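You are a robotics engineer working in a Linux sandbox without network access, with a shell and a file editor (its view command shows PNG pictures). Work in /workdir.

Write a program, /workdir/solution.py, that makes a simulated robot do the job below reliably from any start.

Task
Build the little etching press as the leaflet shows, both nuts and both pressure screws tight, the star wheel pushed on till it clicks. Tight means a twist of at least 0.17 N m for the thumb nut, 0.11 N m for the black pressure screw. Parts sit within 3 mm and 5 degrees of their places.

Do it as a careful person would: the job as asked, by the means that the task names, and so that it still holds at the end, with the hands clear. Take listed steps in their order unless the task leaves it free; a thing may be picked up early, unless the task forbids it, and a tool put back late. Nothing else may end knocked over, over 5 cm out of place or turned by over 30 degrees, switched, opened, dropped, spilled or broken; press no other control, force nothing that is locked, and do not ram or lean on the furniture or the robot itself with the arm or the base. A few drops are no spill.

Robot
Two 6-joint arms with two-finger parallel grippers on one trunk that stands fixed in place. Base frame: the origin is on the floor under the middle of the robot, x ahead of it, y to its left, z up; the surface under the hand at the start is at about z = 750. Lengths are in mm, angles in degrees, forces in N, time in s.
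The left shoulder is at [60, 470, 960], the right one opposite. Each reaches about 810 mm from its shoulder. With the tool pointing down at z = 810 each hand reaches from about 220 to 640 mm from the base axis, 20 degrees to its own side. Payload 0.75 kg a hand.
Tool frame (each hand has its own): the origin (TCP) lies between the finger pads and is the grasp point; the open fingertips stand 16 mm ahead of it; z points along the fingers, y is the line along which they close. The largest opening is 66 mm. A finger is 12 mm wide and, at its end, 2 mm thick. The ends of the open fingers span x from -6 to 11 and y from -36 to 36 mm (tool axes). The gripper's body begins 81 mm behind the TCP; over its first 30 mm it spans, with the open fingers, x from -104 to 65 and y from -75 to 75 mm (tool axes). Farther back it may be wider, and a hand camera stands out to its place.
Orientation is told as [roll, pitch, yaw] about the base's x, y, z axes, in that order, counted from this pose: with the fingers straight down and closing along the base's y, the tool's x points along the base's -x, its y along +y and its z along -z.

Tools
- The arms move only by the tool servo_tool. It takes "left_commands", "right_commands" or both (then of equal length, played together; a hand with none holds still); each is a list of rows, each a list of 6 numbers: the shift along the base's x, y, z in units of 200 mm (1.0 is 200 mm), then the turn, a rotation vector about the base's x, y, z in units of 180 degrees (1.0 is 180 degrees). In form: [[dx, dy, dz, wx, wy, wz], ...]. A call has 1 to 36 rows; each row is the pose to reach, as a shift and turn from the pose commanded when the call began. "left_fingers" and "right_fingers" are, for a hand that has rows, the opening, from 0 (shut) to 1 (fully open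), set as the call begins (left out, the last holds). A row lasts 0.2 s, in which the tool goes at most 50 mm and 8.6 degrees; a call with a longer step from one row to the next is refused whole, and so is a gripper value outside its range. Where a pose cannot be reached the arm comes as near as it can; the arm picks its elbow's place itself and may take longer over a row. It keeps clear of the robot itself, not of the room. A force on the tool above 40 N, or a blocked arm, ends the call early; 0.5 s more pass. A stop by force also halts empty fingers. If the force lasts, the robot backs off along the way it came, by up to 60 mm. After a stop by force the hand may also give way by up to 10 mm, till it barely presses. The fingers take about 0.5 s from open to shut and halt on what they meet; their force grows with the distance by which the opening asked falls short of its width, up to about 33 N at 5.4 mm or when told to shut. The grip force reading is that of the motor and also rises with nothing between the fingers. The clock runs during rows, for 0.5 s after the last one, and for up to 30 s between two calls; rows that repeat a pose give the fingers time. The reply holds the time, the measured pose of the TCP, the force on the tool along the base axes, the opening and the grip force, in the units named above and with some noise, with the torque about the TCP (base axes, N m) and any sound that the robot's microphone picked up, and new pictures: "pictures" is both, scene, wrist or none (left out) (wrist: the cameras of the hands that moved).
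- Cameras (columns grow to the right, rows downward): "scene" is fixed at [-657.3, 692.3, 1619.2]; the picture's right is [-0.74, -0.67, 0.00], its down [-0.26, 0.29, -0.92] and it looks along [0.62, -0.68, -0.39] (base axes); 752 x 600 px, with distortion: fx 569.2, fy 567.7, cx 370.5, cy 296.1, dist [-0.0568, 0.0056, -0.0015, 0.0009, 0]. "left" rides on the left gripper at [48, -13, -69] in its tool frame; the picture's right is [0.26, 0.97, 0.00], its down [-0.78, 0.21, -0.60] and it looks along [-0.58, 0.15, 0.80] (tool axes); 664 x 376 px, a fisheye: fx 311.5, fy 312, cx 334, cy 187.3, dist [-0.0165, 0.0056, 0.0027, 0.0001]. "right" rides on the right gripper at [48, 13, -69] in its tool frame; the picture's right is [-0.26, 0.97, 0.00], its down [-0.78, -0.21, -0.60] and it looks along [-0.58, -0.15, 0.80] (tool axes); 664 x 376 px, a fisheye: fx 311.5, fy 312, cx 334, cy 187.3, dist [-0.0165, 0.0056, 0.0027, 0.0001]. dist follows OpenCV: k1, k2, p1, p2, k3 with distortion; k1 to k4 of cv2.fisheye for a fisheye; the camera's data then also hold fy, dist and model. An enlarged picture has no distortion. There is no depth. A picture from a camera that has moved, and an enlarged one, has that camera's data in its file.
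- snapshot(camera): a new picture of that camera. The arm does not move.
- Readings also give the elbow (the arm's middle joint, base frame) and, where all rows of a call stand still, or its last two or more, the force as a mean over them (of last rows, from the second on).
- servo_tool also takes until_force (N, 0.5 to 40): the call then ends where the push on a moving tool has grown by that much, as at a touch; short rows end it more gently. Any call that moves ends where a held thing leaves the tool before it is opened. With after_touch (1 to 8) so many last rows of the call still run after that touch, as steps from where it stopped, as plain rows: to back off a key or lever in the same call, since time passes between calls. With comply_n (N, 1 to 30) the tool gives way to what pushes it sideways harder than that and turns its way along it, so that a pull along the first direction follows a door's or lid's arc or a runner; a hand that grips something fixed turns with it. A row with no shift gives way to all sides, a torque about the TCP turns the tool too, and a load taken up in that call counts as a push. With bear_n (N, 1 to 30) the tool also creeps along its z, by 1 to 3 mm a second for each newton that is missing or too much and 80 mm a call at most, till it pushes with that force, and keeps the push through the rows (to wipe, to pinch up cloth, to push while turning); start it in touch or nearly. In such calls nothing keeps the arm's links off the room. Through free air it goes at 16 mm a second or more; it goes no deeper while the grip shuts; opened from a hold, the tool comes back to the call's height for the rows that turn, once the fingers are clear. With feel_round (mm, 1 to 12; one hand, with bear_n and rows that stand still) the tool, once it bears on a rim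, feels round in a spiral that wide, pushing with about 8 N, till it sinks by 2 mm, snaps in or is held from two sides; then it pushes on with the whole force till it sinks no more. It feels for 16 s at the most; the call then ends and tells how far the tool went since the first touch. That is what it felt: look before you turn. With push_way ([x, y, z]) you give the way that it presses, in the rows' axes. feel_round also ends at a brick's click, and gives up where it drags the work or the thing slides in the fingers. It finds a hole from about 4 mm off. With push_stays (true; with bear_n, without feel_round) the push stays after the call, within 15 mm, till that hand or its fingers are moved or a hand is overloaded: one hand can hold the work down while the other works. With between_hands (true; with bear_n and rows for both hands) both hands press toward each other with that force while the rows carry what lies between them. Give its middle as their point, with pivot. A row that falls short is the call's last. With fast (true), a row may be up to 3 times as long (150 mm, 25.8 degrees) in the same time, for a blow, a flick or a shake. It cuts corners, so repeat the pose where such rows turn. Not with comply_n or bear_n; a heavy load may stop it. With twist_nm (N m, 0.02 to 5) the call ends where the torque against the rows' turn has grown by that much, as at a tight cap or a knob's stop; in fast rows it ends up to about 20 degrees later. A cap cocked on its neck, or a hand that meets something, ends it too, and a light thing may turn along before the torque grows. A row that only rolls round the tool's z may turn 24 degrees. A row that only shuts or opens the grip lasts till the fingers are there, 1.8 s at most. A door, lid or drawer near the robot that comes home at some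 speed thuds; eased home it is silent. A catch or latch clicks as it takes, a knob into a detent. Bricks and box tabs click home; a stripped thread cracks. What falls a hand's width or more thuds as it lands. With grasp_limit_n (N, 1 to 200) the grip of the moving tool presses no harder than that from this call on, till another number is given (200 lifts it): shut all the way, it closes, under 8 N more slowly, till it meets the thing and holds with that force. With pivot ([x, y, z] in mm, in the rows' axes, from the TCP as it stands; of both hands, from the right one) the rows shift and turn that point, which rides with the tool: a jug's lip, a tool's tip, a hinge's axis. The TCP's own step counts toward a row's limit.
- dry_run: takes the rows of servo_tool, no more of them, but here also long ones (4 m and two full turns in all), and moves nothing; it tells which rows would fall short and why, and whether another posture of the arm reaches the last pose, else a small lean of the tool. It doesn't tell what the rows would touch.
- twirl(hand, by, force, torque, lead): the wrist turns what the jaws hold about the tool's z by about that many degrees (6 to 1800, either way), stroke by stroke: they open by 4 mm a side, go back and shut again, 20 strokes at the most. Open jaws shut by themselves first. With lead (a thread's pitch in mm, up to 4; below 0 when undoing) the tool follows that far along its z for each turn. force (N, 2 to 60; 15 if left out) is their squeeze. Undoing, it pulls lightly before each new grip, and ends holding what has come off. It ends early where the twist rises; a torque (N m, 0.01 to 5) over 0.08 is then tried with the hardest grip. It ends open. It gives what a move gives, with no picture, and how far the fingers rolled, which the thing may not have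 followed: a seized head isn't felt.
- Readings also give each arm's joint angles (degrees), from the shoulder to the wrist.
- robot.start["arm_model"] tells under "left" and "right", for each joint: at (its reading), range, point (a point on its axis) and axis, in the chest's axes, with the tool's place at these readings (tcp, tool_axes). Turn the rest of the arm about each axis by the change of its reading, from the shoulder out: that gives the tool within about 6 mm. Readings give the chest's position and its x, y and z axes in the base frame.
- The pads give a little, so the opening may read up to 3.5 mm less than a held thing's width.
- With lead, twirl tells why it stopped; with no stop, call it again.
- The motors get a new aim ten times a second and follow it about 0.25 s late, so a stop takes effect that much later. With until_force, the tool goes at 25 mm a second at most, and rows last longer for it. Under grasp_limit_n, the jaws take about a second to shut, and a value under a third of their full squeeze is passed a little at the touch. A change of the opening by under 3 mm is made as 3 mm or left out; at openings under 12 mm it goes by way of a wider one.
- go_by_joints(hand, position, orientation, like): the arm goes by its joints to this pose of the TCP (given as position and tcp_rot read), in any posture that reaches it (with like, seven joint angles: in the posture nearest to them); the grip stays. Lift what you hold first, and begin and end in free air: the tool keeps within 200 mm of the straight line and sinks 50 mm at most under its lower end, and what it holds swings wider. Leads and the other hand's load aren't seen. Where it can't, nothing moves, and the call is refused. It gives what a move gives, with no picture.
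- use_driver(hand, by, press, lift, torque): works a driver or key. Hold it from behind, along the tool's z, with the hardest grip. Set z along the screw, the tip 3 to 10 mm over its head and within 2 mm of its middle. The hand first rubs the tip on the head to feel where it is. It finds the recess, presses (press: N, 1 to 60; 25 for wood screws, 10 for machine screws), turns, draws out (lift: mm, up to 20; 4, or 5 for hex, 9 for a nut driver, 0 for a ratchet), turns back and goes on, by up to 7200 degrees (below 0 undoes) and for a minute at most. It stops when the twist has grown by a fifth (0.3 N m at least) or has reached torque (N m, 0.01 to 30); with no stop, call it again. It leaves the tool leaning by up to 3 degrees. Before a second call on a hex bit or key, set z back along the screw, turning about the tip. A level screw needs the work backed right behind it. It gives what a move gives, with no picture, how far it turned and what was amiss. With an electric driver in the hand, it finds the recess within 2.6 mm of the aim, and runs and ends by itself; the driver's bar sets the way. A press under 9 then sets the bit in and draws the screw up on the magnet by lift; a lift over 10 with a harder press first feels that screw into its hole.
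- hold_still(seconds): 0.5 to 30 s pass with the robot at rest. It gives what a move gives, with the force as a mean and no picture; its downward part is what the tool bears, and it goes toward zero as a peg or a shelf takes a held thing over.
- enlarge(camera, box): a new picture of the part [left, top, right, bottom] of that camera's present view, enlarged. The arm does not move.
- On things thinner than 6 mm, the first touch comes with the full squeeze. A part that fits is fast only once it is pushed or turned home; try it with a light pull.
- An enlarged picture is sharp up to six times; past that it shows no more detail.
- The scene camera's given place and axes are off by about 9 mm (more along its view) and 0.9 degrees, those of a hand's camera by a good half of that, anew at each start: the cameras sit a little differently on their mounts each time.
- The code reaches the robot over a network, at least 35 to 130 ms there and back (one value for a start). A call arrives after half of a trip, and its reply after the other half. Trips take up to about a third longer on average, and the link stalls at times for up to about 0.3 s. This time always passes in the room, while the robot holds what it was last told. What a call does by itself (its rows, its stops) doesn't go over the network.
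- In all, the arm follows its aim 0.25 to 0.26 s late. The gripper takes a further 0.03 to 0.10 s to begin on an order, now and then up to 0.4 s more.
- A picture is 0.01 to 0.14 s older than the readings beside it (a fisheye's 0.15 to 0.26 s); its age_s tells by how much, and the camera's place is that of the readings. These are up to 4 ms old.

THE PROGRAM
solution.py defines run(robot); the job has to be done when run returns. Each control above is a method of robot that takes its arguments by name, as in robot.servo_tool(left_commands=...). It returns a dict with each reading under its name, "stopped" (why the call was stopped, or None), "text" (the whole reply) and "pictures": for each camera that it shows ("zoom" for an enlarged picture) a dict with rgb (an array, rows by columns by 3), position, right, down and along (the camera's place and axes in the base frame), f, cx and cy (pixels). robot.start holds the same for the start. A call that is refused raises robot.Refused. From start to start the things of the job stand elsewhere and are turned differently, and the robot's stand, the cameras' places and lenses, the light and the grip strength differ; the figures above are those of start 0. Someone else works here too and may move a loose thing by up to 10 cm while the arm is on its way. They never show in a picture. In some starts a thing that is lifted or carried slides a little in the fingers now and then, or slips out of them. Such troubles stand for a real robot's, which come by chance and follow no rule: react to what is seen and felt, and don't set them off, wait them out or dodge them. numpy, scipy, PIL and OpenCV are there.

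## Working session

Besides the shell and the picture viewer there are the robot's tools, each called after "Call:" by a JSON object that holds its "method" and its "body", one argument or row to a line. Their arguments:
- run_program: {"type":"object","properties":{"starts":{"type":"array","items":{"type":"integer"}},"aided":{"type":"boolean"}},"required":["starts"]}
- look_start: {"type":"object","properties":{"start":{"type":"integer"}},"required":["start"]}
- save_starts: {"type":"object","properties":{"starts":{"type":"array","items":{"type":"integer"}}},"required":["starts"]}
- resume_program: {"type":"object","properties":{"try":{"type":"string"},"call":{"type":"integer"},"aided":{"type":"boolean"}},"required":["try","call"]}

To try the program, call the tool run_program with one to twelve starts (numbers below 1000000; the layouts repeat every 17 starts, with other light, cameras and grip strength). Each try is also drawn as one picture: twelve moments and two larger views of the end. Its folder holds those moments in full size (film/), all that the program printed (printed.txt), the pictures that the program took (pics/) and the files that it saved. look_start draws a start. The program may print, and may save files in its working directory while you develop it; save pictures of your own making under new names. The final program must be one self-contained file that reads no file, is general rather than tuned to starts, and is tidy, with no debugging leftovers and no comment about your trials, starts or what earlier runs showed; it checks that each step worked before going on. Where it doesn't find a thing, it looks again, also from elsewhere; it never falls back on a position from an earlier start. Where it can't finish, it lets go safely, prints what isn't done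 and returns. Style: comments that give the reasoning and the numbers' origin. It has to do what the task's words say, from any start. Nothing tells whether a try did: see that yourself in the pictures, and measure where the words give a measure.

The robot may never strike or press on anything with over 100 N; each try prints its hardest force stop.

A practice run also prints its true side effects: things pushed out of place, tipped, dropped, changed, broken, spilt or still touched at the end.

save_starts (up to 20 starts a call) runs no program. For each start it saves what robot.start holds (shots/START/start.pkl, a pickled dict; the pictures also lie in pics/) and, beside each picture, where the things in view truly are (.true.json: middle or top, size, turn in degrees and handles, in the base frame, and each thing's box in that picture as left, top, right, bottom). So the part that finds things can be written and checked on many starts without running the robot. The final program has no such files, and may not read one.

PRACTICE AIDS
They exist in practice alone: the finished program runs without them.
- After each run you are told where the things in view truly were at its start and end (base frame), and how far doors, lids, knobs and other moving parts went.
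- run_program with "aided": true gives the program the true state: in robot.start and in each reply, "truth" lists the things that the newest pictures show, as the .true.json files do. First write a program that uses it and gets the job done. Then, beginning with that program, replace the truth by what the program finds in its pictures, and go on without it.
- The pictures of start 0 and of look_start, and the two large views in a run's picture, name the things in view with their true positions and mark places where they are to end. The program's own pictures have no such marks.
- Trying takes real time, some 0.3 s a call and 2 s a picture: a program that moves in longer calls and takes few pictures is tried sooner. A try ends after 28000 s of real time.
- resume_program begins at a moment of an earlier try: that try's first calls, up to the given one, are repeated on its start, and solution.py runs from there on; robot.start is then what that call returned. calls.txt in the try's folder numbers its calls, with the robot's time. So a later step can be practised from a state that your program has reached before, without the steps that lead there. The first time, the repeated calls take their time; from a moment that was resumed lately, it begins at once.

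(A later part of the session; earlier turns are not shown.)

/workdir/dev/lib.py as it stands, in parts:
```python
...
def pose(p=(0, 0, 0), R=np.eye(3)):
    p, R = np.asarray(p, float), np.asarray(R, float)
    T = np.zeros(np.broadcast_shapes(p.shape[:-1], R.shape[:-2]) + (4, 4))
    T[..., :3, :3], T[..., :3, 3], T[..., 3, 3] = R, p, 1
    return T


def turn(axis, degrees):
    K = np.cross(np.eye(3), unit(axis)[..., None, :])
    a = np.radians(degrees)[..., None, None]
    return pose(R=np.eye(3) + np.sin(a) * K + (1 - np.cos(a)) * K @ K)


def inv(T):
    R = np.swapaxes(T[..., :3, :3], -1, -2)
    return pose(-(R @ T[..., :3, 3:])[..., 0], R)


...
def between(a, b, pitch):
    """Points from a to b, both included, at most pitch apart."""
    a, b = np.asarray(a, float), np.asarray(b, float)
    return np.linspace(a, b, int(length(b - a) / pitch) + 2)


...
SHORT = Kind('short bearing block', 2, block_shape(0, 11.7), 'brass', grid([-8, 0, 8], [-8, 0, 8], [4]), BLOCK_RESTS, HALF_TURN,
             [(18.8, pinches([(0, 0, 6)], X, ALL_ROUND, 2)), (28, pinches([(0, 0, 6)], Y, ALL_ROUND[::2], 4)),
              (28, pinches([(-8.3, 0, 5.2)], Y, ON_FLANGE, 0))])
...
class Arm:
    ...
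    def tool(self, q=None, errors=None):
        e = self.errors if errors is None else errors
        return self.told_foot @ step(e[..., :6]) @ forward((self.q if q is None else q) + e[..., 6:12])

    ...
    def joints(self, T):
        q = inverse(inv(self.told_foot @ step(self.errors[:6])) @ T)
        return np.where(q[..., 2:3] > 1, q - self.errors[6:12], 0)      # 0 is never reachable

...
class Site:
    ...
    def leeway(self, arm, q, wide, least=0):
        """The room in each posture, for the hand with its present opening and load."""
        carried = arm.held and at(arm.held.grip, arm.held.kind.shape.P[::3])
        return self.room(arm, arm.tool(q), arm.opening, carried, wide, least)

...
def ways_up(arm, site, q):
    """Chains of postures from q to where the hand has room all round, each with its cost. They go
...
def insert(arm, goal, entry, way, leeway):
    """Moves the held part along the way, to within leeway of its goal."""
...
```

```bash
cd /workdir; cat src/20_pictures.py
```

```text
# ---------------------------------------------------------------------------------------------
# Pictures, and fitting a model's edges to them.
# ---------------------------------------------------------------------------------------------
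class Picture:
    """A hand camera's picture. Whoever takes it adds q (the joints) and camera (its pose)."""

    def __init__(self, data):
        self.rgb = np.asarray(data['rgb'])
        self.size = np.array(self.rgb.shape[1::-1])
        self.f = np.array([data['f'], data.get('fy', data['f'])])
        self.centre = np.array([data['cx'], data['cy']]) - .5       # pixel middles lie at halves
        self.bend = np.r_[data['dist'][3::-1], 1] if data.get('model') == 'fisheye' else None
        U, _, Vt = np.linalg.svd(np.c_[data['right'], data['down'], data['along']])
        self.told = pose(data['position'], U @ Vt)
        self.q = self.camera = self.fingers = None
        self.cast, self.kept = np.ones(3), {}

    def project(self, P):
        """Pixels of points given in the camera's axes."""
        if self.bend is None:
            return self.centre + self.f * P[..., :2] / np.maximum(P[..., 2:], 1e-3)
        r = np.maximum(length(P[..., :2]), 1e-9)
        a = np.minimum(np.arctan2(r, P[..., 2]), 1.5)
        return self.centre + self.f * P[..., :2] * (a * np.polyval(self.bend, a * a) / r)[..., None]

    def rays(self, uv):
        m = (np.asarray(uv, float) - self.centre) / self.f
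        if self.bend is None:
            return unit(np.concatenate([m, np.ones_like(m[..., :1])], -1))
        a = d = np.maximum(length(m), 1e-9)[..., None]
        for _ in range(6):
            a = d / np.polyval(self.bend, a * a)
        return np.concatenate([m / d * np.sin(a), np.cos(a)], -1)

    def pixels(self, P):
        return self.project(at(inv(self.camera), P))

    def on_plane(self, uv, z):
        """Where the pixels' rays meet the level z."""
        eye, rays = self.camera[:3, 3], self.rays(uv) @ self.camera[:3, :3].T
        return eye + rays * ((z - eye[2]) / np.minimum(rays[..., 2], -.05))[..., None]

    def shows(self, uv, margin=4):
        """Which pixels lie in the picture and are not behind the hand's own fingers."""
        inside = (uv > margin).all(-1) & (uv < self.size - 1 - margin).all(-1)
        if self.fingers is None:
            return inside
        return inside & ~self.sample(self.fingers, uv)

    def sample(self, layer, uv):
        u, v = np.moveaxis(np.clip(uv + .5, 0, self.size - 1).astype(int), -1, 0)
        return layer[v, u]

    def blurred(self, scale):
        if scale not in self.kept:
            self.kept[scale] = cv2.GaussianBlur(self.rgb.astype(np.float32), (0, 0), .6 * scale)
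        return self.kept[scale]

    def colour(self, name):
        """A mask of the pixels of that colour, with the camera's cast taken out. The table has hue 33
        at saturation 0.4, the bushes 30 at 0.45, brass 41 to 45 at 0.65."""
        if name not in self.kept:
            hue, saturation, value = cv2.split(cv2.cvtColor(self.blurred(1) / np.float32(255 * self.cast),
                                                            cv2.COLOR_RGB2HSV))
            bright = np.percentile(value[::4, ::4], 80)
            lit = value > .12 * bright
            mask = {'green': lambda: (abs(hue - 150) < 40) & (saturation > .2) & lit,
                    'red': lambda: (abs(hue - 182) > 164) & (saturation > .45) & lit,
                    'brass': lambda: (abs(hue - 49) < 13) & (saturation > .5) & lit,
                    'wood': lambda: (abs(hue - 28) < 9) & (saturation > .33) & lit,
                    'black': lambda: (value < .45 * bright) & ((saturation < .3) | ~lit),
                    'pale': lambda: saturation < .3}[name]()
            self.kept[name] = mask if self.fingers is None else mask & ~self.fingers
        return self.kept[name]

    def edge_maps(self, scale):
        """For eight directions, how clear an edge of that direction lies within a pixel; the picture
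        is shrunk by scale. Edges across the direction count against it, so that clutter scores low."""
        if ('edges', scale) not in self.kept:
            small = cv2.resize(self.rgb, None, fx=1 / scale, fy=1 / scale, interpolation=cv2.INTER_AREA)
            small = cv2.GaussianBlur(small.astype(np.float32), (0, 0), .6)
            gx, gy = (cv2.Sobel(small, -1, *order, scale=1 / 8) for order in ((1, 0), (0, 1)))
            xx, yy, xy = (gx * gx).sum(2), (gy * gy).sum(2), (gx * gy).sum(2)
            contrast = (xx + yy) / (small.mean(2) + 25) ** 2
            strength = contrast / (contrast + .05 ** 2)
            twice = np.arctan2(2 * xy, xx - yy)
            if self.fingers is not None:
                strength *= cv2.resize(self.fingers.astype(np.uint8), small.shape[1::-1]) == 0
            maps = np.array([cv2.dilate(strength * np.maximum(np.cos(twice - k * np.pi / 4), 0) ** 3,
                                        np.ones((3, 3))) for k in range(8)])
            self.kept['edges', scale] = (maps - .3 * np.roll(maps, 4, 0)).astype(np.float16)
        return self.kept['edges', scale]

    def edges_across(self, uv, normal, reach):
        """Where the picture has edges along each normal within reach pixels, and how clear (0 to 1)."""
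        scale = max(1, int(reach / 8))
        n = int(np.ceil(reach / scale)) + 3
        d, along = np.arange(-n, n + 1) * scale, normal[:, ::-1] * [1, -1]
        profile = 0
        for t in (-3, -1.5, 0, 1.5, 3):
            m = (uv[:, None] + t * scale ** .5 * along[:, None] + d[:, None] * normal[:, None]).astype(np.float32)
            profile += cv2.remap(self.blurred(scale), m[..., 0], m[..., 1], cv2.INTER_LINEAR,
                                 borderMode=cv2.BORDER_REPLICATE) / 5
        slope = length(gaussian_filter1d(profile, .8, axis=1, order=1))
        a, b, c = slope[:, 2:-4], slope[:, 3:-3], slope[:, 4:-2]
        peak = (b > a) & (b >= c)
        where = d[3:-3] + scale * np.where(peak, .5 * (a - c) / np.minimum(a - 2 * b + c, -1e-9), 0)
        contrast = (b / (profile[:, 3:-3].mean(2) + 25)) ** 2
        return where, np.where(peak, contrast / (contrast + .03 ** 2), 0)


NUDGES = step(np.eye(6) * .01)


def seen_edges(shape, T, picture, blockers=()):
    """The model's edge points that the picture should show, their pixels and the edges' normals there."""
    Tc = inv(picture.camera) @ T
    P, D = shape.edges(inv(Tc)[:3, 3])
    uv = picture.project(at(Tc, P))
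    along = picture.project(at(Tc, P + D)) - uv
    seen = picture.shows(uv) & (length(along) > .25 * picture.f[0] / length(at(Tc, P)))
    for other, place in blockers:
        if seen.any():
            seen[seen] = ~other.hides(at(inv(place) @ T, P[seen]), at(inv(place), picture.camera[:3, 3]))
    return P[seen], uv[seen], unit(along[seen])[:, ::-1] * [1, -1]


class Fit:
    """The pose T near the given one at which the model's edges lie on those of the pictures.

    doubt holds the standard deviations of the expected pose (shift of its middle, turn), along `axes`.
    The search begins `span` mm to both sides of each edge and narrows to 3 pixels. score is the mean
    clearness of the edges found within about a pixel: over 0.5 for the right thing, about 0.3 for
    anything else. evidence also counts their length, to choose between models; weakest is the score
    of the side that shows least."""

    def __init__(self, shape, T, pictures, doubt, span, blockers=(), expected=None, axes=SAME):
        self.T, self.score, self.count, self.evidence, self.weakest = T, 0, 0, 0, 0
        expected = T if expected is None else expected
        R = (inv(axes) @ expected)[:3, :3]
        A = np.block([[R, R @ np.cross(np.eye(3), np.radians(shape.middle)).T], [0 * R, R]]) / np.c_[doubt]
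        self.weight = prior = A.T @ A
        picture = pictures[-1]
        reach = min(span * picture.f[0] / length(at(T, shape.middle) - picture.camera[:3, 3]), 48)
        for reach in np.geomspace(max(reach, 4), 3, int(np.log(max(reach, 4) / 3) / .4) + 2):
            rows = []
            for picture in pictures:
                P, uv, normal = seen_edges(shape, self.T, picture, blockers)
                if len(P):
                    moved = picture.project(at(inv(picture.camera) @ self.T @ NUDGES, P))
                    out = normal * np.sign(((uv - uv.mean(0)) * normal).sum(1))[:, None]
                    rows.append((((moved - uv) * normal).sum(2).T / .01, out, *picture.edges_across(uv, normal, reach)))
            if not rows:
                return
            J, out, where, clear = map(np.concatenate, zip(*rows))
            off, x, i = as_step(inv(expected) @ self.T), np.zeros(6), np.arange(len(J))
            for spread in reach * np.array([.7, .6, .5, .42, .35, .3, .3]):
                pull = clear * np.exp(-.5 * ((where - (J @ x)[:, None]) / spread) ** 2)
                best = pull.argmax(1)
                weighted = J.T * pull[i, best] / (2 * spread) ** 2
                self.weight = prior + weighted @ J
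                x = np.linalg.solve(self.weight, weighted @ where[i, best] - prior @ off)
            self.T = self.T @ step(x)
        scores = (clear * np.exp(-.5 * ((where - (J @ x)[:, None]) / 1.2) ** 2)).max(1)
        self.score, self.count = scores.mean(), len(J)
        self.evidence = (self.score - .3) * self.count * shape.pitch
        sides = circle(0, 1, 12)[0][:, :2] @ out.T > .87
        self.weakest = min((scores[side].mean() for side in sides if side.mean() > .06), default=0)


def slide(shape, poses, picture, within):
    """Slides the sketch of each pose over the picture by up to `within` mm. Gives the best scores and
    the poses, shifted on their level to where they score so, best first."""
    Tc = inv(picture.camera) @ poses
    middle = at(Tc, shape.middle)
    per_mm = picture.f[0] / np.median(length(middle))
    scale = max(1, int(round(shape.radius * per_mm / 24)))
    maps = picture.edge_maps(scale)
    P, D = map(np.array, zip(*[shape.sketch(eye) for eye in inv(Tc)[:, :3, 3]]))
    uv = picture.project(at(Tc, P))
    along = picture.project(at(Tc, P + D)) - uv
    direction = np.round(np.arctan2(-along[..., 0], along[..., 1]) * 8 / np.pi).astype(int) % 8
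    n = int(within * per_mm / scale / 2) + 1
    shifts = 2 * (np.indices((2 * n + 1, 2 * n + 1)).reshape(2, -1).T - n)
    spots = np.round((uv + .5) / scale - .5).astype(np.int32)
    scores, best = [], []
    for k, (u, v) in zip(direction, np.swapaxes(spots, 1, 2)):
        score = maps[k, np.clip(v + shifts[:, 1:], 0, maps.shape[1] - 1),
                     np.clip(u + shifts[:, :1], 0, maps.shape[2] - 1)].mean(1, dtype=np.float32)
        scores.append(score.max())
        best.append(shifts[score.argmax()])
    middles, order = at(poses, shape.middle), np.argsort(scores)[::-1]
    found = picture.on_plane(picture.project(middle) + scale * np.array(best), middles[:, 2])
    return np.array(scores)[order], (pose(found - middles) @ poses)[order]
```

View /tmp/a.png

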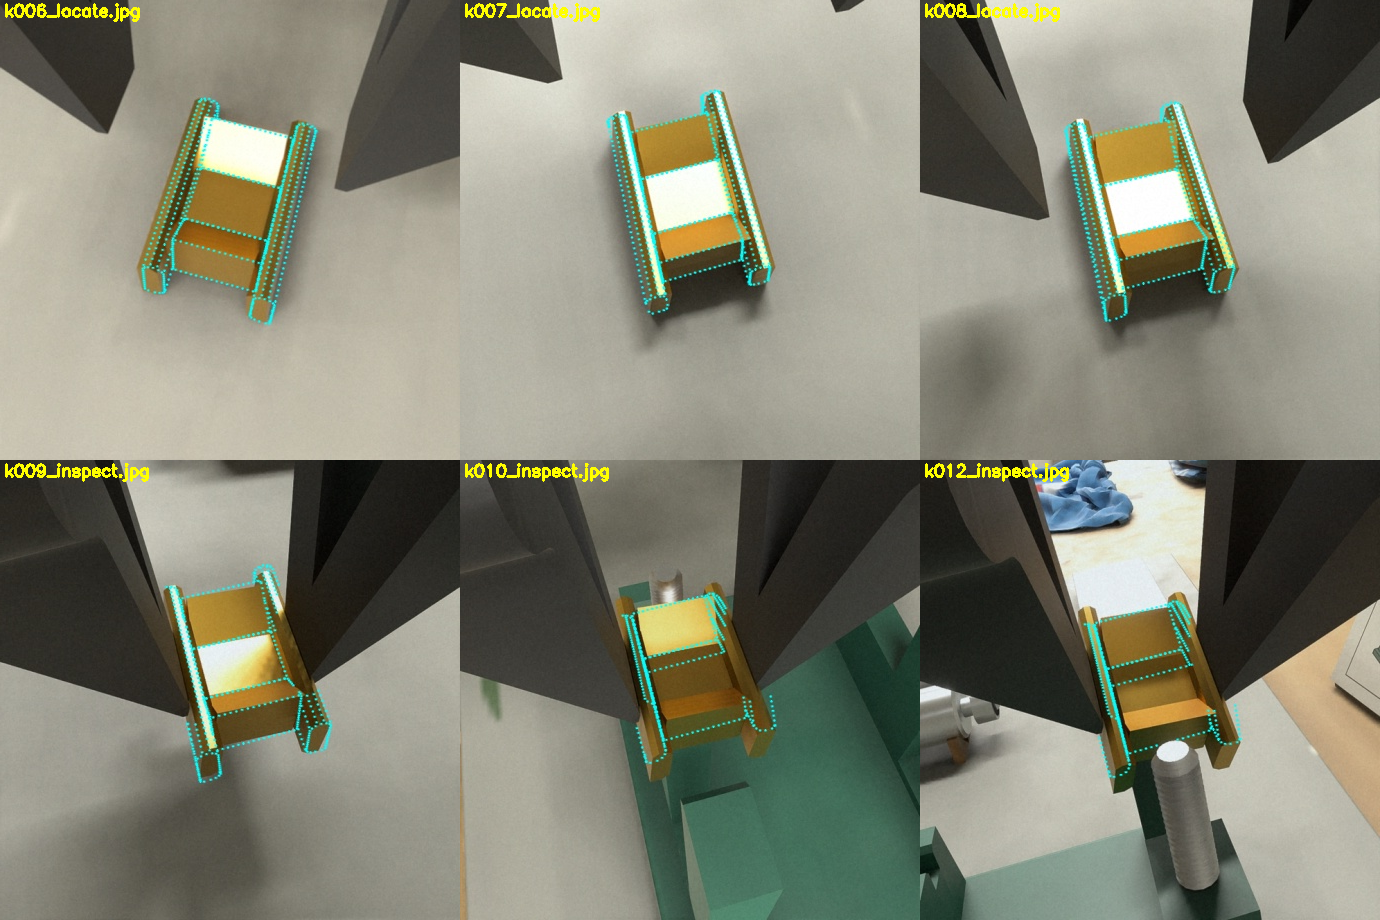

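```bash
cd /workdir/runs; ls */s0.pkl | tr '\n' ' '; ls 042_start3/pics | head -8; ls 042_start3/pics | wc -l; cat > /workdir/dev/n1.py <<'EOF'
import pickle,sys,numpy as np
sys.path.insert(0,'/workdir/dev')
import lib,devaid
from lib import *
np.set_printoptions(precision=1,suppress=True,linewidth=200)
class R:
    Refused=Exception
def load(f):
    r=R();r.start=pickle.load(open(f,'rb'))['start']
    return devaid.load(vars(lib),r,f)
if __name__=='__main__':
    b=load('/workdir/runs/042_start0/s0.pkl');arm=b.arms[1]
    part=[p for p in b.parts if p.kind is SHORT][1]
    arm.q=np.array([ 67.79,60.69,64.35,-60.9,30.1,81.19]);goal=np.array([ 23.53,67.11,30.09,41.89,69.13,-80.29])
    part.T=pose((-165.43,173.44,21.2))@turn(Z,30-90)@pose(-SHORT.shape.middle);part.grip=inv(arm.tool())@part.T;arm.held=part;arm.opening=18.8
    site=b.site(part)
    print([ (c,w[-1]) for c,w in ways_up(arm,site,arm.q)]);print([ (c,w[-1]) for c,w in ways_up(arm,site,goal)])
    q=arm.q
    line = np.vstack([q, arm.joints(pose(np.outer(np.arange(10, 131, 10), Z)) @ arm.tool(q))]);print(line)
    print(site.leeway(arm,line,False,-np.inf),site.leeway(arm,line,True,-np.inf))
    u=ways_up(arm,site,arm.q);d=ways_up(arm,site,goal)
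    for i,a in u[-3:]:
        for j,c in d[-3:]:
            print(i,j,site.leeway(arm,between(a[-1],c[-1],1.2),True,-np.inf).min())
EOF
cd /tmp; python /workdir/dev/n1.py
```

```text
016_start2/s0.pkl 016_start5/s0.pkl 024_start2/s0.pkl 024_start3/s0.pkl 024_start5/s0.pkl 042_start0/s0.pkl 042_start1/s0.pkl 042_start13/s0.pkl 042_start3/s0.pkl 042_start7/s0.pkl 042_start9/s0.pkl 000_left.json
000_left.png
000_right.json
000_right.png
000_scene.json
000_scene.png
008_right.json
008_right.png
292
[(np.int64(5), array([ 67.8,  56.7,  64.3, -60.9,  30.1,  81.2])), (np.int64(8), array([ 67.8,  53.7,  64.3, -60.9,  30.1,  81.2])), (np.int64(11), array([ 67.8,  50.7,  64.3, -60.9,  30.1,  81.2])), (np.int64(15), array([ 67.8,  46.7,  64.3, -60.9,  30.1,  81.2])), (np.int64(20), array([ 67.8,  41.7,  64.3, -60.9,  30.1,  81.2])), (np.int64(27), array([ 67.8,  34.7,  64.3, -60.9,  30.1,  81.2])), (np.int64(4), array([ 67.8,  57.3,  64.5, -56.4,  31.9,  75.9])), (np.int64(6), array([ 67.8,  55.3,  64.5, -56.4,  31.9,  75.9])), (np.int64(8), array([ 67.8,  53.3,  64.5, -56.4,  31.9,  75.9])), (np.int64(11), array([ 67.8,  50.3,  64.5, -56.4,  31.9,  75.9])), (np.int64(14), array([ 67.8,  47.3,  64.5, -56.4,  31.9,  75.9])), (np.int64(18), array([ 67.8,  43.3,  64.5, -56.4,  31.9,  75.9])), (np.int64(23), array([ 67.8,  38.3,  64.5, -56.4,  31.9,  75.9])), (np.int64(30), array([ 67.8,  31.3,  64.5, -56.4,  31.9,  75.9])), (np.int64(14), array([ 67.8,  48.3,  60.3, -43.3,  41. ,  59.8])), (np.int64(16), array([ 67.8,  46.3,  60.3, -43.3,  41. ,  59.8])), (np.int64(18), array([ 67.8,  44.3,  60.3, -43.3,  41. ,  59.8])), (np.int64(21), array([ 67.8,  41.3,  60.3, -43.3,  41. ,  59.8])), (np.int64(24), array([ 67.8,  38.3,  60.3, -43.3,  41. ,  59.8])), (np.int64(28), array([ 67.8,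  34.3,  60.3, -43.3,  41. ,  59.8])), (np.int64(33), array([ 67.8,  29.3,  60.3, -43.3,  41. ,  59.8])), (np.int64(40), array([ 67.8,  22.3,  60.3, -43.3,  41. ,  59.8]))]
[(np.int64(3), array([ 23.5,  65.1,  30.1,  41.9,  69.1, -80.3])), (np.int64(5), array([ 23.5,  63.1,  30.1,  41.9,  69.1, -80.3])), (np.int64(8), array([ 23.5,  60.1,  30.1,  41.9,  69.1, -80.3])), (np.int64(11), array([ 23.5,  57.1,  30.1,  41.9,  69.1, -80.3])), (np.int64(15), array([ 23.5,  53.1,  30.1,  41.9,  69.1, -80.3])), (np.int64(20), array([ 23.5,  48.1,  30.1,  41.9,  69.1, -80.3])), (np.int64(27), array([ 23.5,  41.1,  30.1,  41.9,  69.1, -80.3])), (np.int64(4), array([ 23.5,  66.1,  26.2,  40.7,  72.6, -76.7])), (np.int64(6), array([ 23.5,  64.1,  26.2,  40.7,  72.6, -76.7])), (np.int64(8), array([ 23.5,  62.1,  26.2,  40.7,  72.6, -76.7])), (np.int64(11), array([ 23.5,  59.1,  26.2,  40.7,  72.6, -76.7])), (np.int64(14), array([ 23.5,  56.1,  26.2,  40.7,  72.6, -76.7])), (np.int64(18), array([ 23.5,  52.1,  26.2,  40.7,  72.6, -76.7])), (np.int64(23), array([ 23.5,  47.1,  26.2,  40.7,  72.6, -76.7])), (np.int64(30), array([ 23.5,  40.1,  26.2,  40.7,  72.6, -76.7])), (np.int64(9), array([ 23.6,  67.7,  13.6,  38.9,  80.8, -69. ])), (np.int64(11), array([ 23.6,  65.7,  13.6,  38.9,  80.8, -69. ])), (np.int64(13), array([ 23.6,  63.7,  13.6,  38.9,  80.8, -69. ])), (np.int64(16), array([ 23.6,  60.7,  13.6,  38.9,  80.8, -69. ])), (np.int64(19), array([ 23.6,  57.7,  13.6,  38.9,  80.8, -69. ])), (np.int64(23), array([ 23.6,  53.7,  13.6,  38.9,  80.8, -69. ])), (np.int64(28), array([ 23.6,  48.7,  13.6,  38.9,  80.8, -69. ])), (np.int64(35), array([ 23.6,  41.7,  13.6,  38.9,  80.8, -69. ]))]
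[[ 67.8  60.7  64.3 -60.9  30.1  81.2]
 [ 67.8  59.5  64.5 -59.4  30.7  79.4]
 [ 67.8  58.4  64.5 -57.9  31.3  77.7]
 [ 67.8  57.3  64.5 -56.4  31.9  75.9]
 [ 67.8  56.2  64.4 -54.9  32.7  74.2]
 [ 67.8  55.2  64.2 -53.5  33.4  72.5]
 [ 67.8  54.2  64.  -52.   34.2  70.8]
 [ 67.8  53.2  63.7 -50.7  35.   69.1]
 [ 67.8  52.3  63.3 -49.3  35.9  67.5]
 [ 67.8  51.4  62.8 -48.   36.8  65.8]
 [ 67.8  50.6  62.3 -46.8  37.8  64.3]
 [ 67.8  49.8  61.7 -45.6  38.8  62.7]
 [ 67.8  49.1  61.1 -44.4  39.9  61.2]
 [ 67.8  48.3  60.3 -43.3  41.   59.8]]
[ 20.3  30.3  40.4  50.3  60.4  70.3  80.3  90.3 100.3 110.3 120.3 130.4 140.3 150.3] [-28.7 -18.7  -8.6   1.3  11.4  21.3  31.3  41.3  51.3  61.3  71.3  81.4  91.3 101.3]
28 23 174.9813272098669
28 28 199.24165137768097
28 35 235.81948599209022
33 23 185.9128658580497
33 28 216.2652743362289
33 35 254.51652735206437
40 23 205.7623149304194
40 28 242.79063658501678
40 35 286.0626860340962
```

```bash
cd /workdir/runs; awk '/SAVED bed/{f=1} /SAVED long/{f=0} f' 042_start13/notes.txt | grep -v ' pic ' | grep -v ODD | cut -c1-230 | head -90; grep 'dry run' 042_start13/notes.txt
```

```text
110| SAVED bed 6 536 t 758.1 287.7 MB 227
110| plan felt [-170.42    0.75    7.03] take [0. 0.] finish [0.43 0.5 ] direct [0.49 0.8 ] best [0.49 0.8 ]
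110| take left felt lean 14.1 t 758.1
111| no way [-37.37  44.41  70.33   1.04  62.97  53.57] [-65.85  54.1   55.85   6.07  80.85  23.29]
111| no way [-37.37  44.41  70.33   1.04  62.97  53.57] [-65.53  55.19  59.81   6.22  75.8   23.08]
111| TROUBLE there is no way to the felt
111| plan felt [-170.42    0.75    7.03] take [0. 0.] finish [0.43 0.5 ] direct [0.78 0.8 ] best [0.78 0.8 ]
111| take left felt lean 15.91 t 759.5
111|   locate felt [0.82, 0.82] 0.77 271 moved [ 0.63 -1.2  -0.04  0.45 -0.41 -0.04] at [-169.81   -0.47    7.  ] TRUE [-170    0    7] yaw -90.0 tilt 0
111|   near 20 [-0.07 -0.22  0.25 -0.1   0.18 -0.08]
111|   locate felt [0.89, 0.89] 0.85 246 moved [ 0.27  0.09  0.05 -0.17  0.21  0.09] at [-169.53   -0.37    7.05] TRUE [-170    0    7] yaw -90.0 tilt 0
111|   near 7 [-0.42  0.33 -0.31  0.19  0.13 -0.05]
111|   at [-0.31 -0.05 -0.06  0.09  0.05 -0.05]
111|   shut 53.6 54.0 6.1 [ 1.02 -0.78 -0.18  0.21  0.05  0.24]
111| TROUBLE the left arm was stopped: stopped in row 8 (left hand): the held thing left the tool; the commanded pose is now the measured one
112| identify [-169.32    1.09    7.02] [('long-', None), ('lower', None), ('guide', None), ('bed', None), ('felt', None)]
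114| identify [-176.8     9.45    0.25] [('long-', None), ('lower', None), ('guide', None), ('bed', None), ('felt', (0.91, 909))]
114|   adopt felt [-170.73    1.93    6.95] 0.91 909 []
114| plan felt [-170.73    1.93    6.95] take [0. 0.] finish [0.43 0.5 ] direct [1.62 0.91] best [1.62 0.91]
114| take right felt lean 30.07 t 806.1
114|   locate felt [0.49, 0.74] 0.63 360 moved [ 1.14 -0.32 -0.31 -0.51 -0.17  0.07] at [-169.6     1.62    6.64] TRUE [-170    1    7] yaw -91.0 tilt 0
114|   near 20 [ 1.04  2.53 -1.18 -0.25  0.17  0.27]
114|   locate felt [0.91, 0.91] 0.87 336 moved [ 0.05 -0.17  0.57  0.46  0.22 -0.08] at [-169.54    1.44    7.2 ] TRUE [-170    1    7] yaw -91.0 tilt 0
114|   near 7 [ 0.3   0.87 -1.74 -0.24 -0.29  0.01]
114|   at [ 0.79 -0.36 -0.21  0.12  0.13 -0.08]
114|   shut 53.5 54.0 7.8 [ 1.18 -0.05 -0.31 -0.09  0.23 -0.43]
114| TROUBLE the right arm was stopped: stopped in row 6 (right hand): the held thing left the tool; the commanded pose is now the measured one
116| identify [-170.87    8.1     2.88] [('long-', None), ('lower', None), ('guide', None), ('bed', None), ('felt', (0.77, 575))]
116|   adopt felt [-169.79    1.01    5.92] 0.77 575 []
116| plan felt [-169.79    1.01    5.92] take [0. 0.] finish [0.43 0.5 ] direct [1.75 1.29] best [1.75 1.29]
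116| take right felt lean 29.54 t 830.6
117|   locate felt [0.52, 0.72] 0.6 526 moved [ 0.92  1.49  0.78  0.5  -0.38 -0.17] at [-168.88    2.48    6.69] TRUE [-169    2    7] yaw -90.0 tilt 0
117|   near 20 [-0.35  0.49 -1.1  -0.21 -0.01 -0.05]
117|   locate felt [0.68, 0.68] 0.61 526 moved [-0.34  0.18  0.42 -0.04  0.    0.03] at [-169.22    2.66    7.11] TRUE [-169    2    7] yaw -90.0 tilt 0
117|   near 7 [ 0.45  0.48 -1.07  0.27 -0.13 -0.27]
117|   at [ 0.31  0.51 -0.05  0.17 -0.13 -0.27]
117|   shut 53.6 54.0 5.6 [ 0.03  1.   -0.    0.07  0.18  0.07]
118|   inspect felt 92 0.63 457 slid [-0.63  0.15 -0.44  0.03  0.02  0.55] w 53.6 at [-169.39    1.39   30.29] TRUE [-170    1   30] yaw -91.0 tilt 0
118| put [1.0] True [-0.25 -0.03 55.9 ] lean 29.84
119|   inspect felt 92 0.59 454 slid [ 0.14  0.1  -0.41 -0.3  -0.01  0.23] w 53.6 at [  1.    -1.63 141.5 ] TRUE [  1  -2 141] yaw -91.0 tilt 0
119|   track [0.8, 0.79] 392 [ 0.18 -0.07 -0.15 -0.01  0.04  0.  ] TRUE none
119|     in 80.0 [-0.94  0.11  3.9 ] [ 0.01  0.14 -0.04] [ 3.4  2.2 -0.3]
119|     in 77.0 [-0.11  0.59  1.09] [ 0.12 -0.12  0.  ] [-2.  -1.1  0.8]
119|     in 74.5 [0.27 0.58 0.61] [ 0.02 -0.2   0.05] [2.2 3.3 2.2]
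119|     in 64.0 [-0.19  0.53  1.41] [ 0.24 -0.19  0.13] [-0.2  1.1  1.5]
119|     in 42.0 [0.13 1.08 3.55] [ 0.25 -0.18  0.11] [2.2 2.4 1.7]
119|     in 41.0 [0.17 1.   2.36] [ 0.26 -0.09  0.16] [1.2 1.2 2.5]
119|     in 20.0 [-0.1   0.38  1.01] [ 0.28 -0.08  0.13] [0.3 1.8 2.7]
119|     in 0.3 [-0.56 -0.17  1.45] [ 0.3  -0.07  0.21] [1.  2.3 1.8]
119|   inspect felt 2 0.77 451 slid [ 0.25  0.47 -0.6   0.72  0.55  0.15] w 53.6 at [-0.59 -1.54 59.73] TRUE [-1 -1 59] yaw -90.0 tilt 1
119|     in 0 [-2.17 -0.6   0.07] [-0.24  0.06  0.33] [-7.8 -7.9  0.9]
119|     in 0 [0.73 0.64 1.46] [ 0.36 -0.01 -0.12] [-5.3 -5.4  0.6]
119|     in 0 [0.93 0.31 0.97] [ 0.26 -0.02 -0.12] [ 0.2 -1.2  0.3]
119|     in 0 [ 0.36 -0.01  0.39] [ 0.16  0.07 -0.07] [-4.6 -5.6  1. ]
119|   track [0.78, 0.78] 568 [ 0.13 -0.11 -0.11  0.02 -0.02 -0.08] TRUE none
119|   locate felt [0.73, 0.75] 0.58 526 moved [-0.76 -0.66 -0.78 -0.27 -0.37 -0.1 ] at [-0.64 -0.75 53.62] TRUE [-1  0 53] yaw -90.0 tilt 0
119|   seated 1.28 0.46
119|   track [0.79, 0.79] 572 [ 0.14 -0.17 -0.17  0.01 -0.04 -0.1 ] TRUE none
119|   locate bed [0.76, 0.76] 0.21 445 moved [ 0.13  2.1   0.    0.29 -0.25  0.01] at [ 0.67  1.53 46.19] TRUE [ 0  1 46] yaw -90.0 tilt 0
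119|   bed 1.78 0.47
120|   locate bed [0.87, 0.87] 0.79 722 moved [-0.52 -1.74 -0.31 -0.23  0.53  0.09] at [ 0.18 -0.19 45.87] TRUE [ 0  1 46] yaw -90.0 tilt 0
120|   near 20 [-1.82  1.6  -1.47 -0.32 -0.19  0.35]
120|   locate bed [0.81, 0.81] 0.73 618 moved [-0.14 -0.45  0.04 -0.03 -0.05 -0.04] at [ 0.04 -0.63 45.91] TRUE [ 0  1 46] yaw -90.0 tilt 0
120|   near 7 [-0.13  1.73 -0.5   0.02 -0.15 -0.1 ]
120|   at [ 0.37  0.84 -1.1   0.01 -0.25 -0.2 ]
120|   shut 57.5 58 33.2 [ 0.37  0.84 -1.    0.01 -0.25 -0.2 ]
120|   inspect bed 2 0.8 364 slid [ 0.88  0.28 -0.06  0.11  0.08  0.21] w 57.5 at [ 0.6   0.4  45.83] TRUE [ 1  1 46] yaw -90.0 tilt 0
120|   track [0.8, 0.8] 722 [ 0.12 -0.74  1.31 -0.   -0.07 -0.06] TRUE none
120|   locate bed [0.86, 0.86] 0.82 606 moved [ 0.43  0.75  0.7  -0.24  0.23 -0.04] at [ 0.44  0.48 46.56] TRUE [ 1  1 46] yaw -90.0 tilt 0
120|   bed 1.26 0.53
120|   locate felt [0.74, 0.78] 0.67 500 moved [ 0.4   1.63 -0.16  0.43 -0.45  0.51] at [-0.85 -1.   53.13] TRUE [-1  0 53] yaw -90.0 tilt 0
120|   felt 1.01 0.34
120| SAVED felt 7 649 t 922.2 905.6 MB 243
120| plan long-shafted roller [ -69.98 -199.93   16.55] take [0.62 0.  ] finish [0.  1.3] direct [1.69 1.44] best [1.69 1.44]
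120| take right long-shafted roller lean 15.25 t 905.6
121|   locate long-shafted roller [0.74, 0.74] 0.61 359 moved [-0.78 -0.01 -0.29  0.13  0.26 -0.  ] at [ -70.28 -199.92   17.38] TRUE [ -70 -200   17] yaw -90.0 tilt 90
121|   near 20 [-0.96  0.31  0.99 -0.06 -0.11 -0.03]
121|   locate long-shafted roller [0.66, 0.67] 0.46 315 moved [ 0.16 -0.36 -0.01 -0.04 -0.01  0.  ] at [ -70.28 -200.29   17.22] TRUE [ -70 -200   17] yaw -90.0 tilt 90
121|   near 7 [ 0.89  0.69 -0.27  0.14 -0.01 -0.07]
121|   at [ 0.19  0.8  -0.15  0.14 -0.02 -0.07]
121|   shut 29.5 30.0 32.7 [ 0.1   0.6  -0.12  0.14 -0.02 -0.07]
121|   inspect long-shafted roller 2 0.65 272 slid [-0.16  0.14 -0.11  0.02 -0.16  0.06] w 29.5 at [ -72.29 -203.75   34.78] TRUE [ -73 -204   34] yaw -90.0 tilt 89
121| put [1.3] True [ 0.12 -0.74 74.4 ] lean 33.06
121|   inspect long-shafted roller 2 0.77 271 slid [-0.03  0.02  0.09 -0.02  0.03 -0.08] w 29.5 at [-10.65  -1.02 123.01] TRUE [-11  -1 123] yaw -90.0 tilt 90
121|   track [0.7, 0.7] 385 [ 0.2  -0.   -0.12 -0.01 -0.02  0.12] TRUE none
121|     in 49.6 [-1.35 -0.65 -7.16] [-0.45  0.48 -0.15] [ 6.8  9.8 -5.2]
121|     in 46.6 [-1.35 -0.85 -3.86] [-0.45  0.48 -0.15] [ 2.1  4.  -6.2]
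121|     in 44.1 [ 0.13  0.29 -0.34] [-0.12  0.03 -0.07] [ 6.6 10.7 -4.5]
121|     in 33.6 [-0.12 -0.55 -3.07] [-0.03 -0.08  0.03] [ 4.9  7.2 -2.4]
121|     in 11.6 [ 0.02 -0.7   4.45] [ 0.46 -0.14  0.13] [-1.  -0.7 -2.1]
131| dry run refuses [  -4.5    38.41  112.99   49.09   58.92 -148.38] [ 75.03  54.54  75.28 -58.9   52.61 -66.99] 30 right hand would fall short: row 27, 28, 29, 30 (row 27: the arm would meet the robot's body; short by 11.0 mm and 1.0 degrees; no clear posture reaches the last pose from here; it does with the tool turned by [0.0, 15.0, 0.0] degrees about the base axes)
136| dry run refuses [  -4.47   38.42  112.96   49.01   58.97 -148.3 ] [ 78.59  55.18  73.98 -45.11  73.34 -49.59] 29 right hand would fall short: row 26, 27, 28, 29 (row 26: the arm would meet the robot's body; short by 15.0 mm and 1.0 degrees; no clear posture reaches the last pose from here; it does with the tool turned by [7.0, 13.0, 0.0] degrees about the base axes)
```

```bash
cd /workdir/runs; awk '/SAVED crosshead/{f=1} f' 042_start13/notes.txt | grep -v ' pic ' | grep -v ODD | cut -c1-230 | head -90; echo; awk '/SAVED far pressure/{f=1} f' 042_start7/notes.txt | grep -v ' pic ' | grep -v ODD | cut -c1-230 | head -42
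```

```text
144| SAVED crosshead 11 823 t 1220.5 1159.8 MB 243
148| identify [-170.71 -426.27    5.  ] [('thumb', None), ('short', None)]
149| identify [-174.   -432.06    5.  ] [('thumb', None), ('short', None)]
149| identify [-177.4  -432.18    5.  ] [('thumb', None), ('short', None)]
150| identify [-176.66 -435.77    5.  ] [('thumb', None), ('short', None)]
150| identify [-175.2  -438.11    5.  ] [('thumb', None), ('short', None)]
151| identify [-172.54 -438.3     5.  ] [('thumb', None), ('short', None)]
153| plan thumb nut [-185.42 -340.43    2.67] take [inf  0.] finish [0.02 0.42] direct [ inf 0.81] best [ inf 0.81]
153| take right thumb nut lean 37.45 t 1296.2
154|   locate thumb nut [0.54, 0.58, 0.58] 0.5 192 moved [ 0.8   1.7  -0.11  0.42 -0.5   0.01] at [-184.68 -338.77    2.56] TRUE [-185 -339    2] yaw 82.0 tilt 0
154|   near 20 [-0.77 -2.17 -0.32  0.22 -0.19  0.05]
154|   locate thumb nut [0.56, 0.56] 0.51 170 moved [ 0.26 -0.21 -0.01 -0.29  0.29 -0.  ] at [-184.38 -338.95    2.55] TRUE [-185 -339    2] yaw 82.0 tilt 0
154|   near 7 [-0.3  -1.37  0.44  0.08  0.23  0.4 ]
154|   at [-0.4   1.26 -0.34 -0.45  0.13 -0.  ]
154|   shut 23.6 25.0 33.3 [-0.49  1.19 -0.39 -0.18  0.03 -0.08]
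154| TROUBLE the right arm was stopped: stopped in row 7 (right hand): the held thing left the tool; the commanded pose is now the measured one
155| identify [-185.51 -342.14    5.  ] [('thumb', (0.62, 41)), ('short', None)]
155|   adopt thumb nut [-186.38 -341.39    1.79] 0.62 41 []
155| identify [-174.41 -429.33    5.  ] [('thumb', None), ('short', None)]
156| identify [-178.16 -432.38    5.  ] [('thumb', None), ('short', None)]
157| identify [-172.99 -437.73    5.  ] [('thumb', None), ('short', None)]
157| TROUBLE the right arm was stopped: stopped in row 6 (right hand): the arm was blocked (hand on something outside); the commanded pose is now the measured one
158| identify [-178.13 -431.34    5.  ] [('thumb', None), ('short', None)]
158| identify [-182.  -432.9    5. ] [('thumb', None), ('short', None)]
160| identify [-176.43 -437.62    5.  ] [('thumb', None), ('short', None)]
161| identify [-178.4  -437.33    5.  ] [('thumb', None), ('short', None)]
163| identify [-187.58 -422.99    5.  ] [('thumb', (0.75, 84)), ('short', None)]
163|   adopt thumb nut [-178.47 -429.58   -3.78] 0.75 84 []
163| plan thumb nut [-178.47 -429.58   -3.78] take [ inf 0.01] finish [0.02 0.42] direct [ inf 0.47] best [ inf 0.47]
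163| plan thumb nut [-186.38 -341.39    1.79] take [inf  0.] finish [0.02 0.42] direct [ inf 0.79] best [ inf 0.79]
163| take right thumb nut lean 13.51 t 1426.8
163|   locate thumb nut [0.58, 0.58] 0.49 192 moved [ 0.39 -0.35 -0.48  0.31 -0.97 -0.38] at [-178.2  -429.74   -4.37] TRUE [-178 -430   -6] yaw 136.0 tilt 24
164|   near 20 [-0.75 -0.24  0.7  -0.06 -0.08 -0.32]
164|   locate thumb nut [0.57, 0.57] 0.52 168 moved [-0.19 -0.24  0.24 -0.58  0.97  0.37] at [-178.28 -429.99   -4.23] TRUE [-178 -430   -6] yaw 136.0 tilt 24
164|   near 7 [ 0.66 -0.06 -0.11 -0.18  0.15  0.46]
164|   at [ 0.14  0.57 -0.23 -0.1   0.16 -0.21]
164|   shut 23.3 25.0 33.1 [ 0.45  0.45  0.26  0.06  0.17 -0.01]
164|   inspect thumb nut 2 0.54 112 slid [-0.73  0.25  0.28  0.26  0.43  0.21] w 23.3 at [-178.63 -430.94   21.26] TRUE [-179 -431   20] yaw 136.0 tilt 24
164| put [0.4] True [ 39.04 -20.64 119.5 ] lean 37.24
164|   inspect thumb nut 2 0.59 112 slid [-0.01  0.01 -0.07  0.08 -0.15  0.06] w 23.3 at [ 40.35 -19.78 154.52] TRUE [ 40 -20 153] yaw -106.0 tilt 0
164|   track [0.72, 0.72] 166 [ 0.82  0.2  -0.06 -0.01  0.   -0.06] TRUE none
164|     in 15.5 [-1.31 -0.34 -3.63] [-0.21  0.21  0.2 ] [2.6 4.9 1.1]
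164|     in 12.5 [-0.1  -0.53  1.41] [ 0.19 -0.03 -0.23] [ -7.5 -11.5  -0.9]
164|     in 10.0 [0.34 0.43 3.34] [ 0.36 -0.16 -0.07] [-5.5 -8.2 -0.3]
164|     in 0.3 [0.52 0.74 4.95] [ 0.15 -0.29 -0.28] [0.3 2.2 7.5]
164|     in -0.7 [-0.19  0.77  1.75] [ 0.04 -0.24  0.05] [1.2 1.4 2.6]
164|   inspect thumb nut 2 0.61 121 slid [ 1.13 -0.05 -0.23  0.37 -6.04  0.28] w 23.3 at [ 39.69 -20.9  127.84] TRUE [ 40 -21 127] yaw -106.0 tilt 6
164|   track [0.7, 0.7] 242 [ 0.22  0.09 -0.01 -0.01  0.    0.01] TRUE none
164|   locate thumb nut [0.58, 0.58] 0.52 187 moved [-0.05  0.01 -0.28  0.3  -0.23  0.  ] at [ 39.28 -20.95 126.22] TRUE [ 39 -21 125] yaw -106.0 tilt 0
164|   seated 0.29 0.38
164| strokes [320, 320, 80, 200, 76, 188, 80, 184, 80, 180, 80, 176, 72, 72, 68, 64, 72, 64, 52, 52, 24, 60, 36, 80, 36, 36, 36, 32, 36, 36]
164| STROKE left 320 lean 0.0 t 1447.5
165|   locate thumb nut [0.18, 0.54] 0.47 190 moved [ 3.99 -3.55  1.59 -0.6  -0.25 -0.  ] at [ 43.27 -24.44 127.81] TRUE [ 39 -21 125] yaw -106.0 tilt 0
165|   near 20 [ 4.25 -0.45 -9.91  0.2   1.32  0.34]
165|   locate thumb nut [0.54, 0.55] 0.45 191 moved [ 0.34  0.18 -0.    0.56 -0.27  0.01] at [ 43.58 -24.32 127.81] TRUE [ 39 -21 125] yaw -106.0 tilt 0
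165|   near 7 [ 5.22 -3.32 -4.78  0.41  1.32  0.17]
165|   at [ 4.75 -3.05 -7.53  0.5   1.72  0.13]
165|   at [  0.87  -1.73 -10.75   0.52   0.81  -0.05]
165|   at [ 0.13  0.26  3.17 -0.07 -0.1  -0.13]
165|   shut 23.2 25.0 33.3 [ 1.7   1.78  3.28 -0.07  0.    0.07]
165| STR 0 None False went 48 z 120.81 off [ 0.14  1.41 -1.9 ] Tz 0.07 23.2
165| TROUBLE the left arm cannot reach that far

114| SAVED far pressure screw 15 1133 t 1580.7 1962.2 MB 231
114| plan pressure screw [-227.15 -480.13   -1.62] take [ inf 0.02] finish [0.06 0.06] direct [ inf 1.62] best [ inf 1.62]
114| take right pressure screw lean 44.7 t 1962.2
114|   locate pressure screw [0.37, 0.59, 0.59] 0.49 416 moved [-1.19  3.09  0.8   3.06  0.24 -0.02] at [-226.32 -478.38   -0.53] TRUE [-226 -479   -1] yaw 84.0 tilt 90
114|   near 20 [-2.    0.68  1.46 -0.46  0.21  0.17]
114|   locate pressure screw [0.63, 0.63] 0.51 413 moved [ 0.44 -0.01  0.15 -0.01  0.12 -0.  ] at [-226.17 -478.4    -1.02] TRUE [-226 -479   -1] yaw 84.0 tilt 90
114|   near 7 [-1.32  0.74  1.35 -0.22 -0.12  0.06]
114|   at [-0.49 -0.49  0.29  0.23  0.27 -0.09]
114|   shut 25.9 27.5 30.9 [-0.35 -0.42  0.58  0.23  0.27 -0.09]
114|   inspect pressure screw 2 0.78 329 slid [-0.02 -0.7   1.19 -0.46  0.2   0.46] w 25.9 at [-226.89 -479.11   25.01] TRUE [-227 -480   25] yaw 84.0 tilt 90
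114| put [1.1] True [-37.39   0.33 108.  ] lean 44.94
114|   inspect pressure screw 2 0.75 326 slid [ 0.65  0.11  0.6   0.2  -3.69 -0.19] w 25.9 at [-38.94   2.8  152.07] TRUE [-39   2 151] yaw 16.0 tilt 4
114|   track [0.7, 0.76] 20 [ 0.95  3.63  0.01 -0.   -0.   -0.52] TRUE none
114|     in 14.0 [ 0.02 -2.23 -0.31] [ 0.36 -0.04 -0.05] [-4.2 -6.9 -0.8]
114|     in 11.0 [-0.81 -0.14  0.99] [-0.03  0.03 -0.08] [-3.5 -8.8 -0.6]
114|     in 8.5 [-0.99  0.17  0.56] [0.04 0.14 0.29] [0.8 0.6 2.2]
114|     in 0.3 [1.71 1.37 1.68] [ 0.06 -0.15  0.5 ] [1.2 2.7 3.8]
115|   inspect pressure screw 2 0.72 295 slid [-0.07  0.05  0.1   0.09  0.22 -0.08] w 25.9 at [-35.9    1.33 133.94] TRUE [-36   1 133] yaw 17.0 tilt 0
115|   track [0.69, 0.7] 54 [ 1.7   2.96  0.01  0.02 -0.   -0.03] TRUE none
115|   locate pressure screw [0.23, 0.69] 0.58 383 moved [ 1.38  1.14  1.67 -0.28  0.06 -0.  ] at [-36.     1.6  134.17] TRUE [-36   1 133] yaw 17.0 tilt 0
115|   seated 2.52 0.28
115| strokes [32, 76, 52, 136, 64, 148, 68, 152, 72, 160, 72, 72, 68, 68, 68, 68, 68, 68, 40, 100, 60, 144, 64, 156, 68, 156, 72, 160, 72, 72, 68, 68, 68, 68, 68, 68]
115| STROKE right 156 lean 22.5 t 1998.1
115| TROUBLE there is no way to the pressure screw
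115|   track [0.69, 0.7] 54 [ 1.55  3.03  0.01  0.02 -0.01 -0.09] TRUE none
116|   track [0.75, 0.75, 0.75, 0.2, 0.14, 0.21, 0.26, 0.28] 511 [ 3.6   2.46 -0.   -0.01 -0.    0.67] TRUE none
116|   locate pressure screw [0.21, 0.44] 0.25 319 moved [-2.36 -1.91  0.66  0.06 -0.   -0.  ] at [-36.35   1.43 134.83] TRUE [-36   1 133] yaw 17.0 tilt 0
116|   locate pressure screw [0.25, 0.45] 0.31 276 moved [-2.98 -2.46 -0.6  -1.08  0.82  0.  ] at [-36.62   1.36 133.56] TRUE [-36   1 133] yaw 17.0 tilt 0
116| strokes [32, 84, 52, 136, 64, 148, 68, 156, 72, 160, 72, 72, 68, 68, 68, 68, 68, 68, 40, 104, 60, 148, 64, 156, 68, 160, 72, 160, 72, 72, 68, 68, 68, 68, 68, 68]
116| STROKE right 148 lean 15.0 t 2010.0
117| TROUBLE there is no way to the pressure screw
117|   track [0.75, 0.75] 232 [ 3.08  2.51 -0.01 -0.    0.01  0.8 ] TRUE none
117|   locate pressure screw [0.44, 0.44] 0.31 276 moved [-0.21 -0.56 -0.02 -0.77  0.83  0.  ] at [-36.72   1.44 133.53] TRUE [-36   1 133] yaw 17.0 tilt 0
117| plan pressure screw [-36.72   1.44 133.53] take [0.06 0.05] finish [0.06 0.06] direct [0.12 0.12] best [0.12 0.12]
117| take right pressure screw lean 14.01 t 2011.5
117|   locate pressure screw [0.36, 0.36] 0.31 223 moved [ 0.06 -0.65 -1.6   0.01 -0.06  0.  ] at [-36.71   0.76 131.94] TRUE [-36   1 133] yaw 17.0 tilt 0
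117| TROUBLE the pressure screw is not where it was
118| identify [111.92 -95.64   5.  ] [('star ', None), ('press', None)]
119| identify [ -12.83 -100.06    5.  ] [('star ', None), ('press', None)]
120| identify [ -16.77 -103.      5.  ] [('star ', None), ('press', None)]
121| identify [  -9.08 -108.84    5.  ] [('star ', None), ('press', None)]
121| identify [66.13 71.49  5.  ] [('star ', None), ('press', None)]
```

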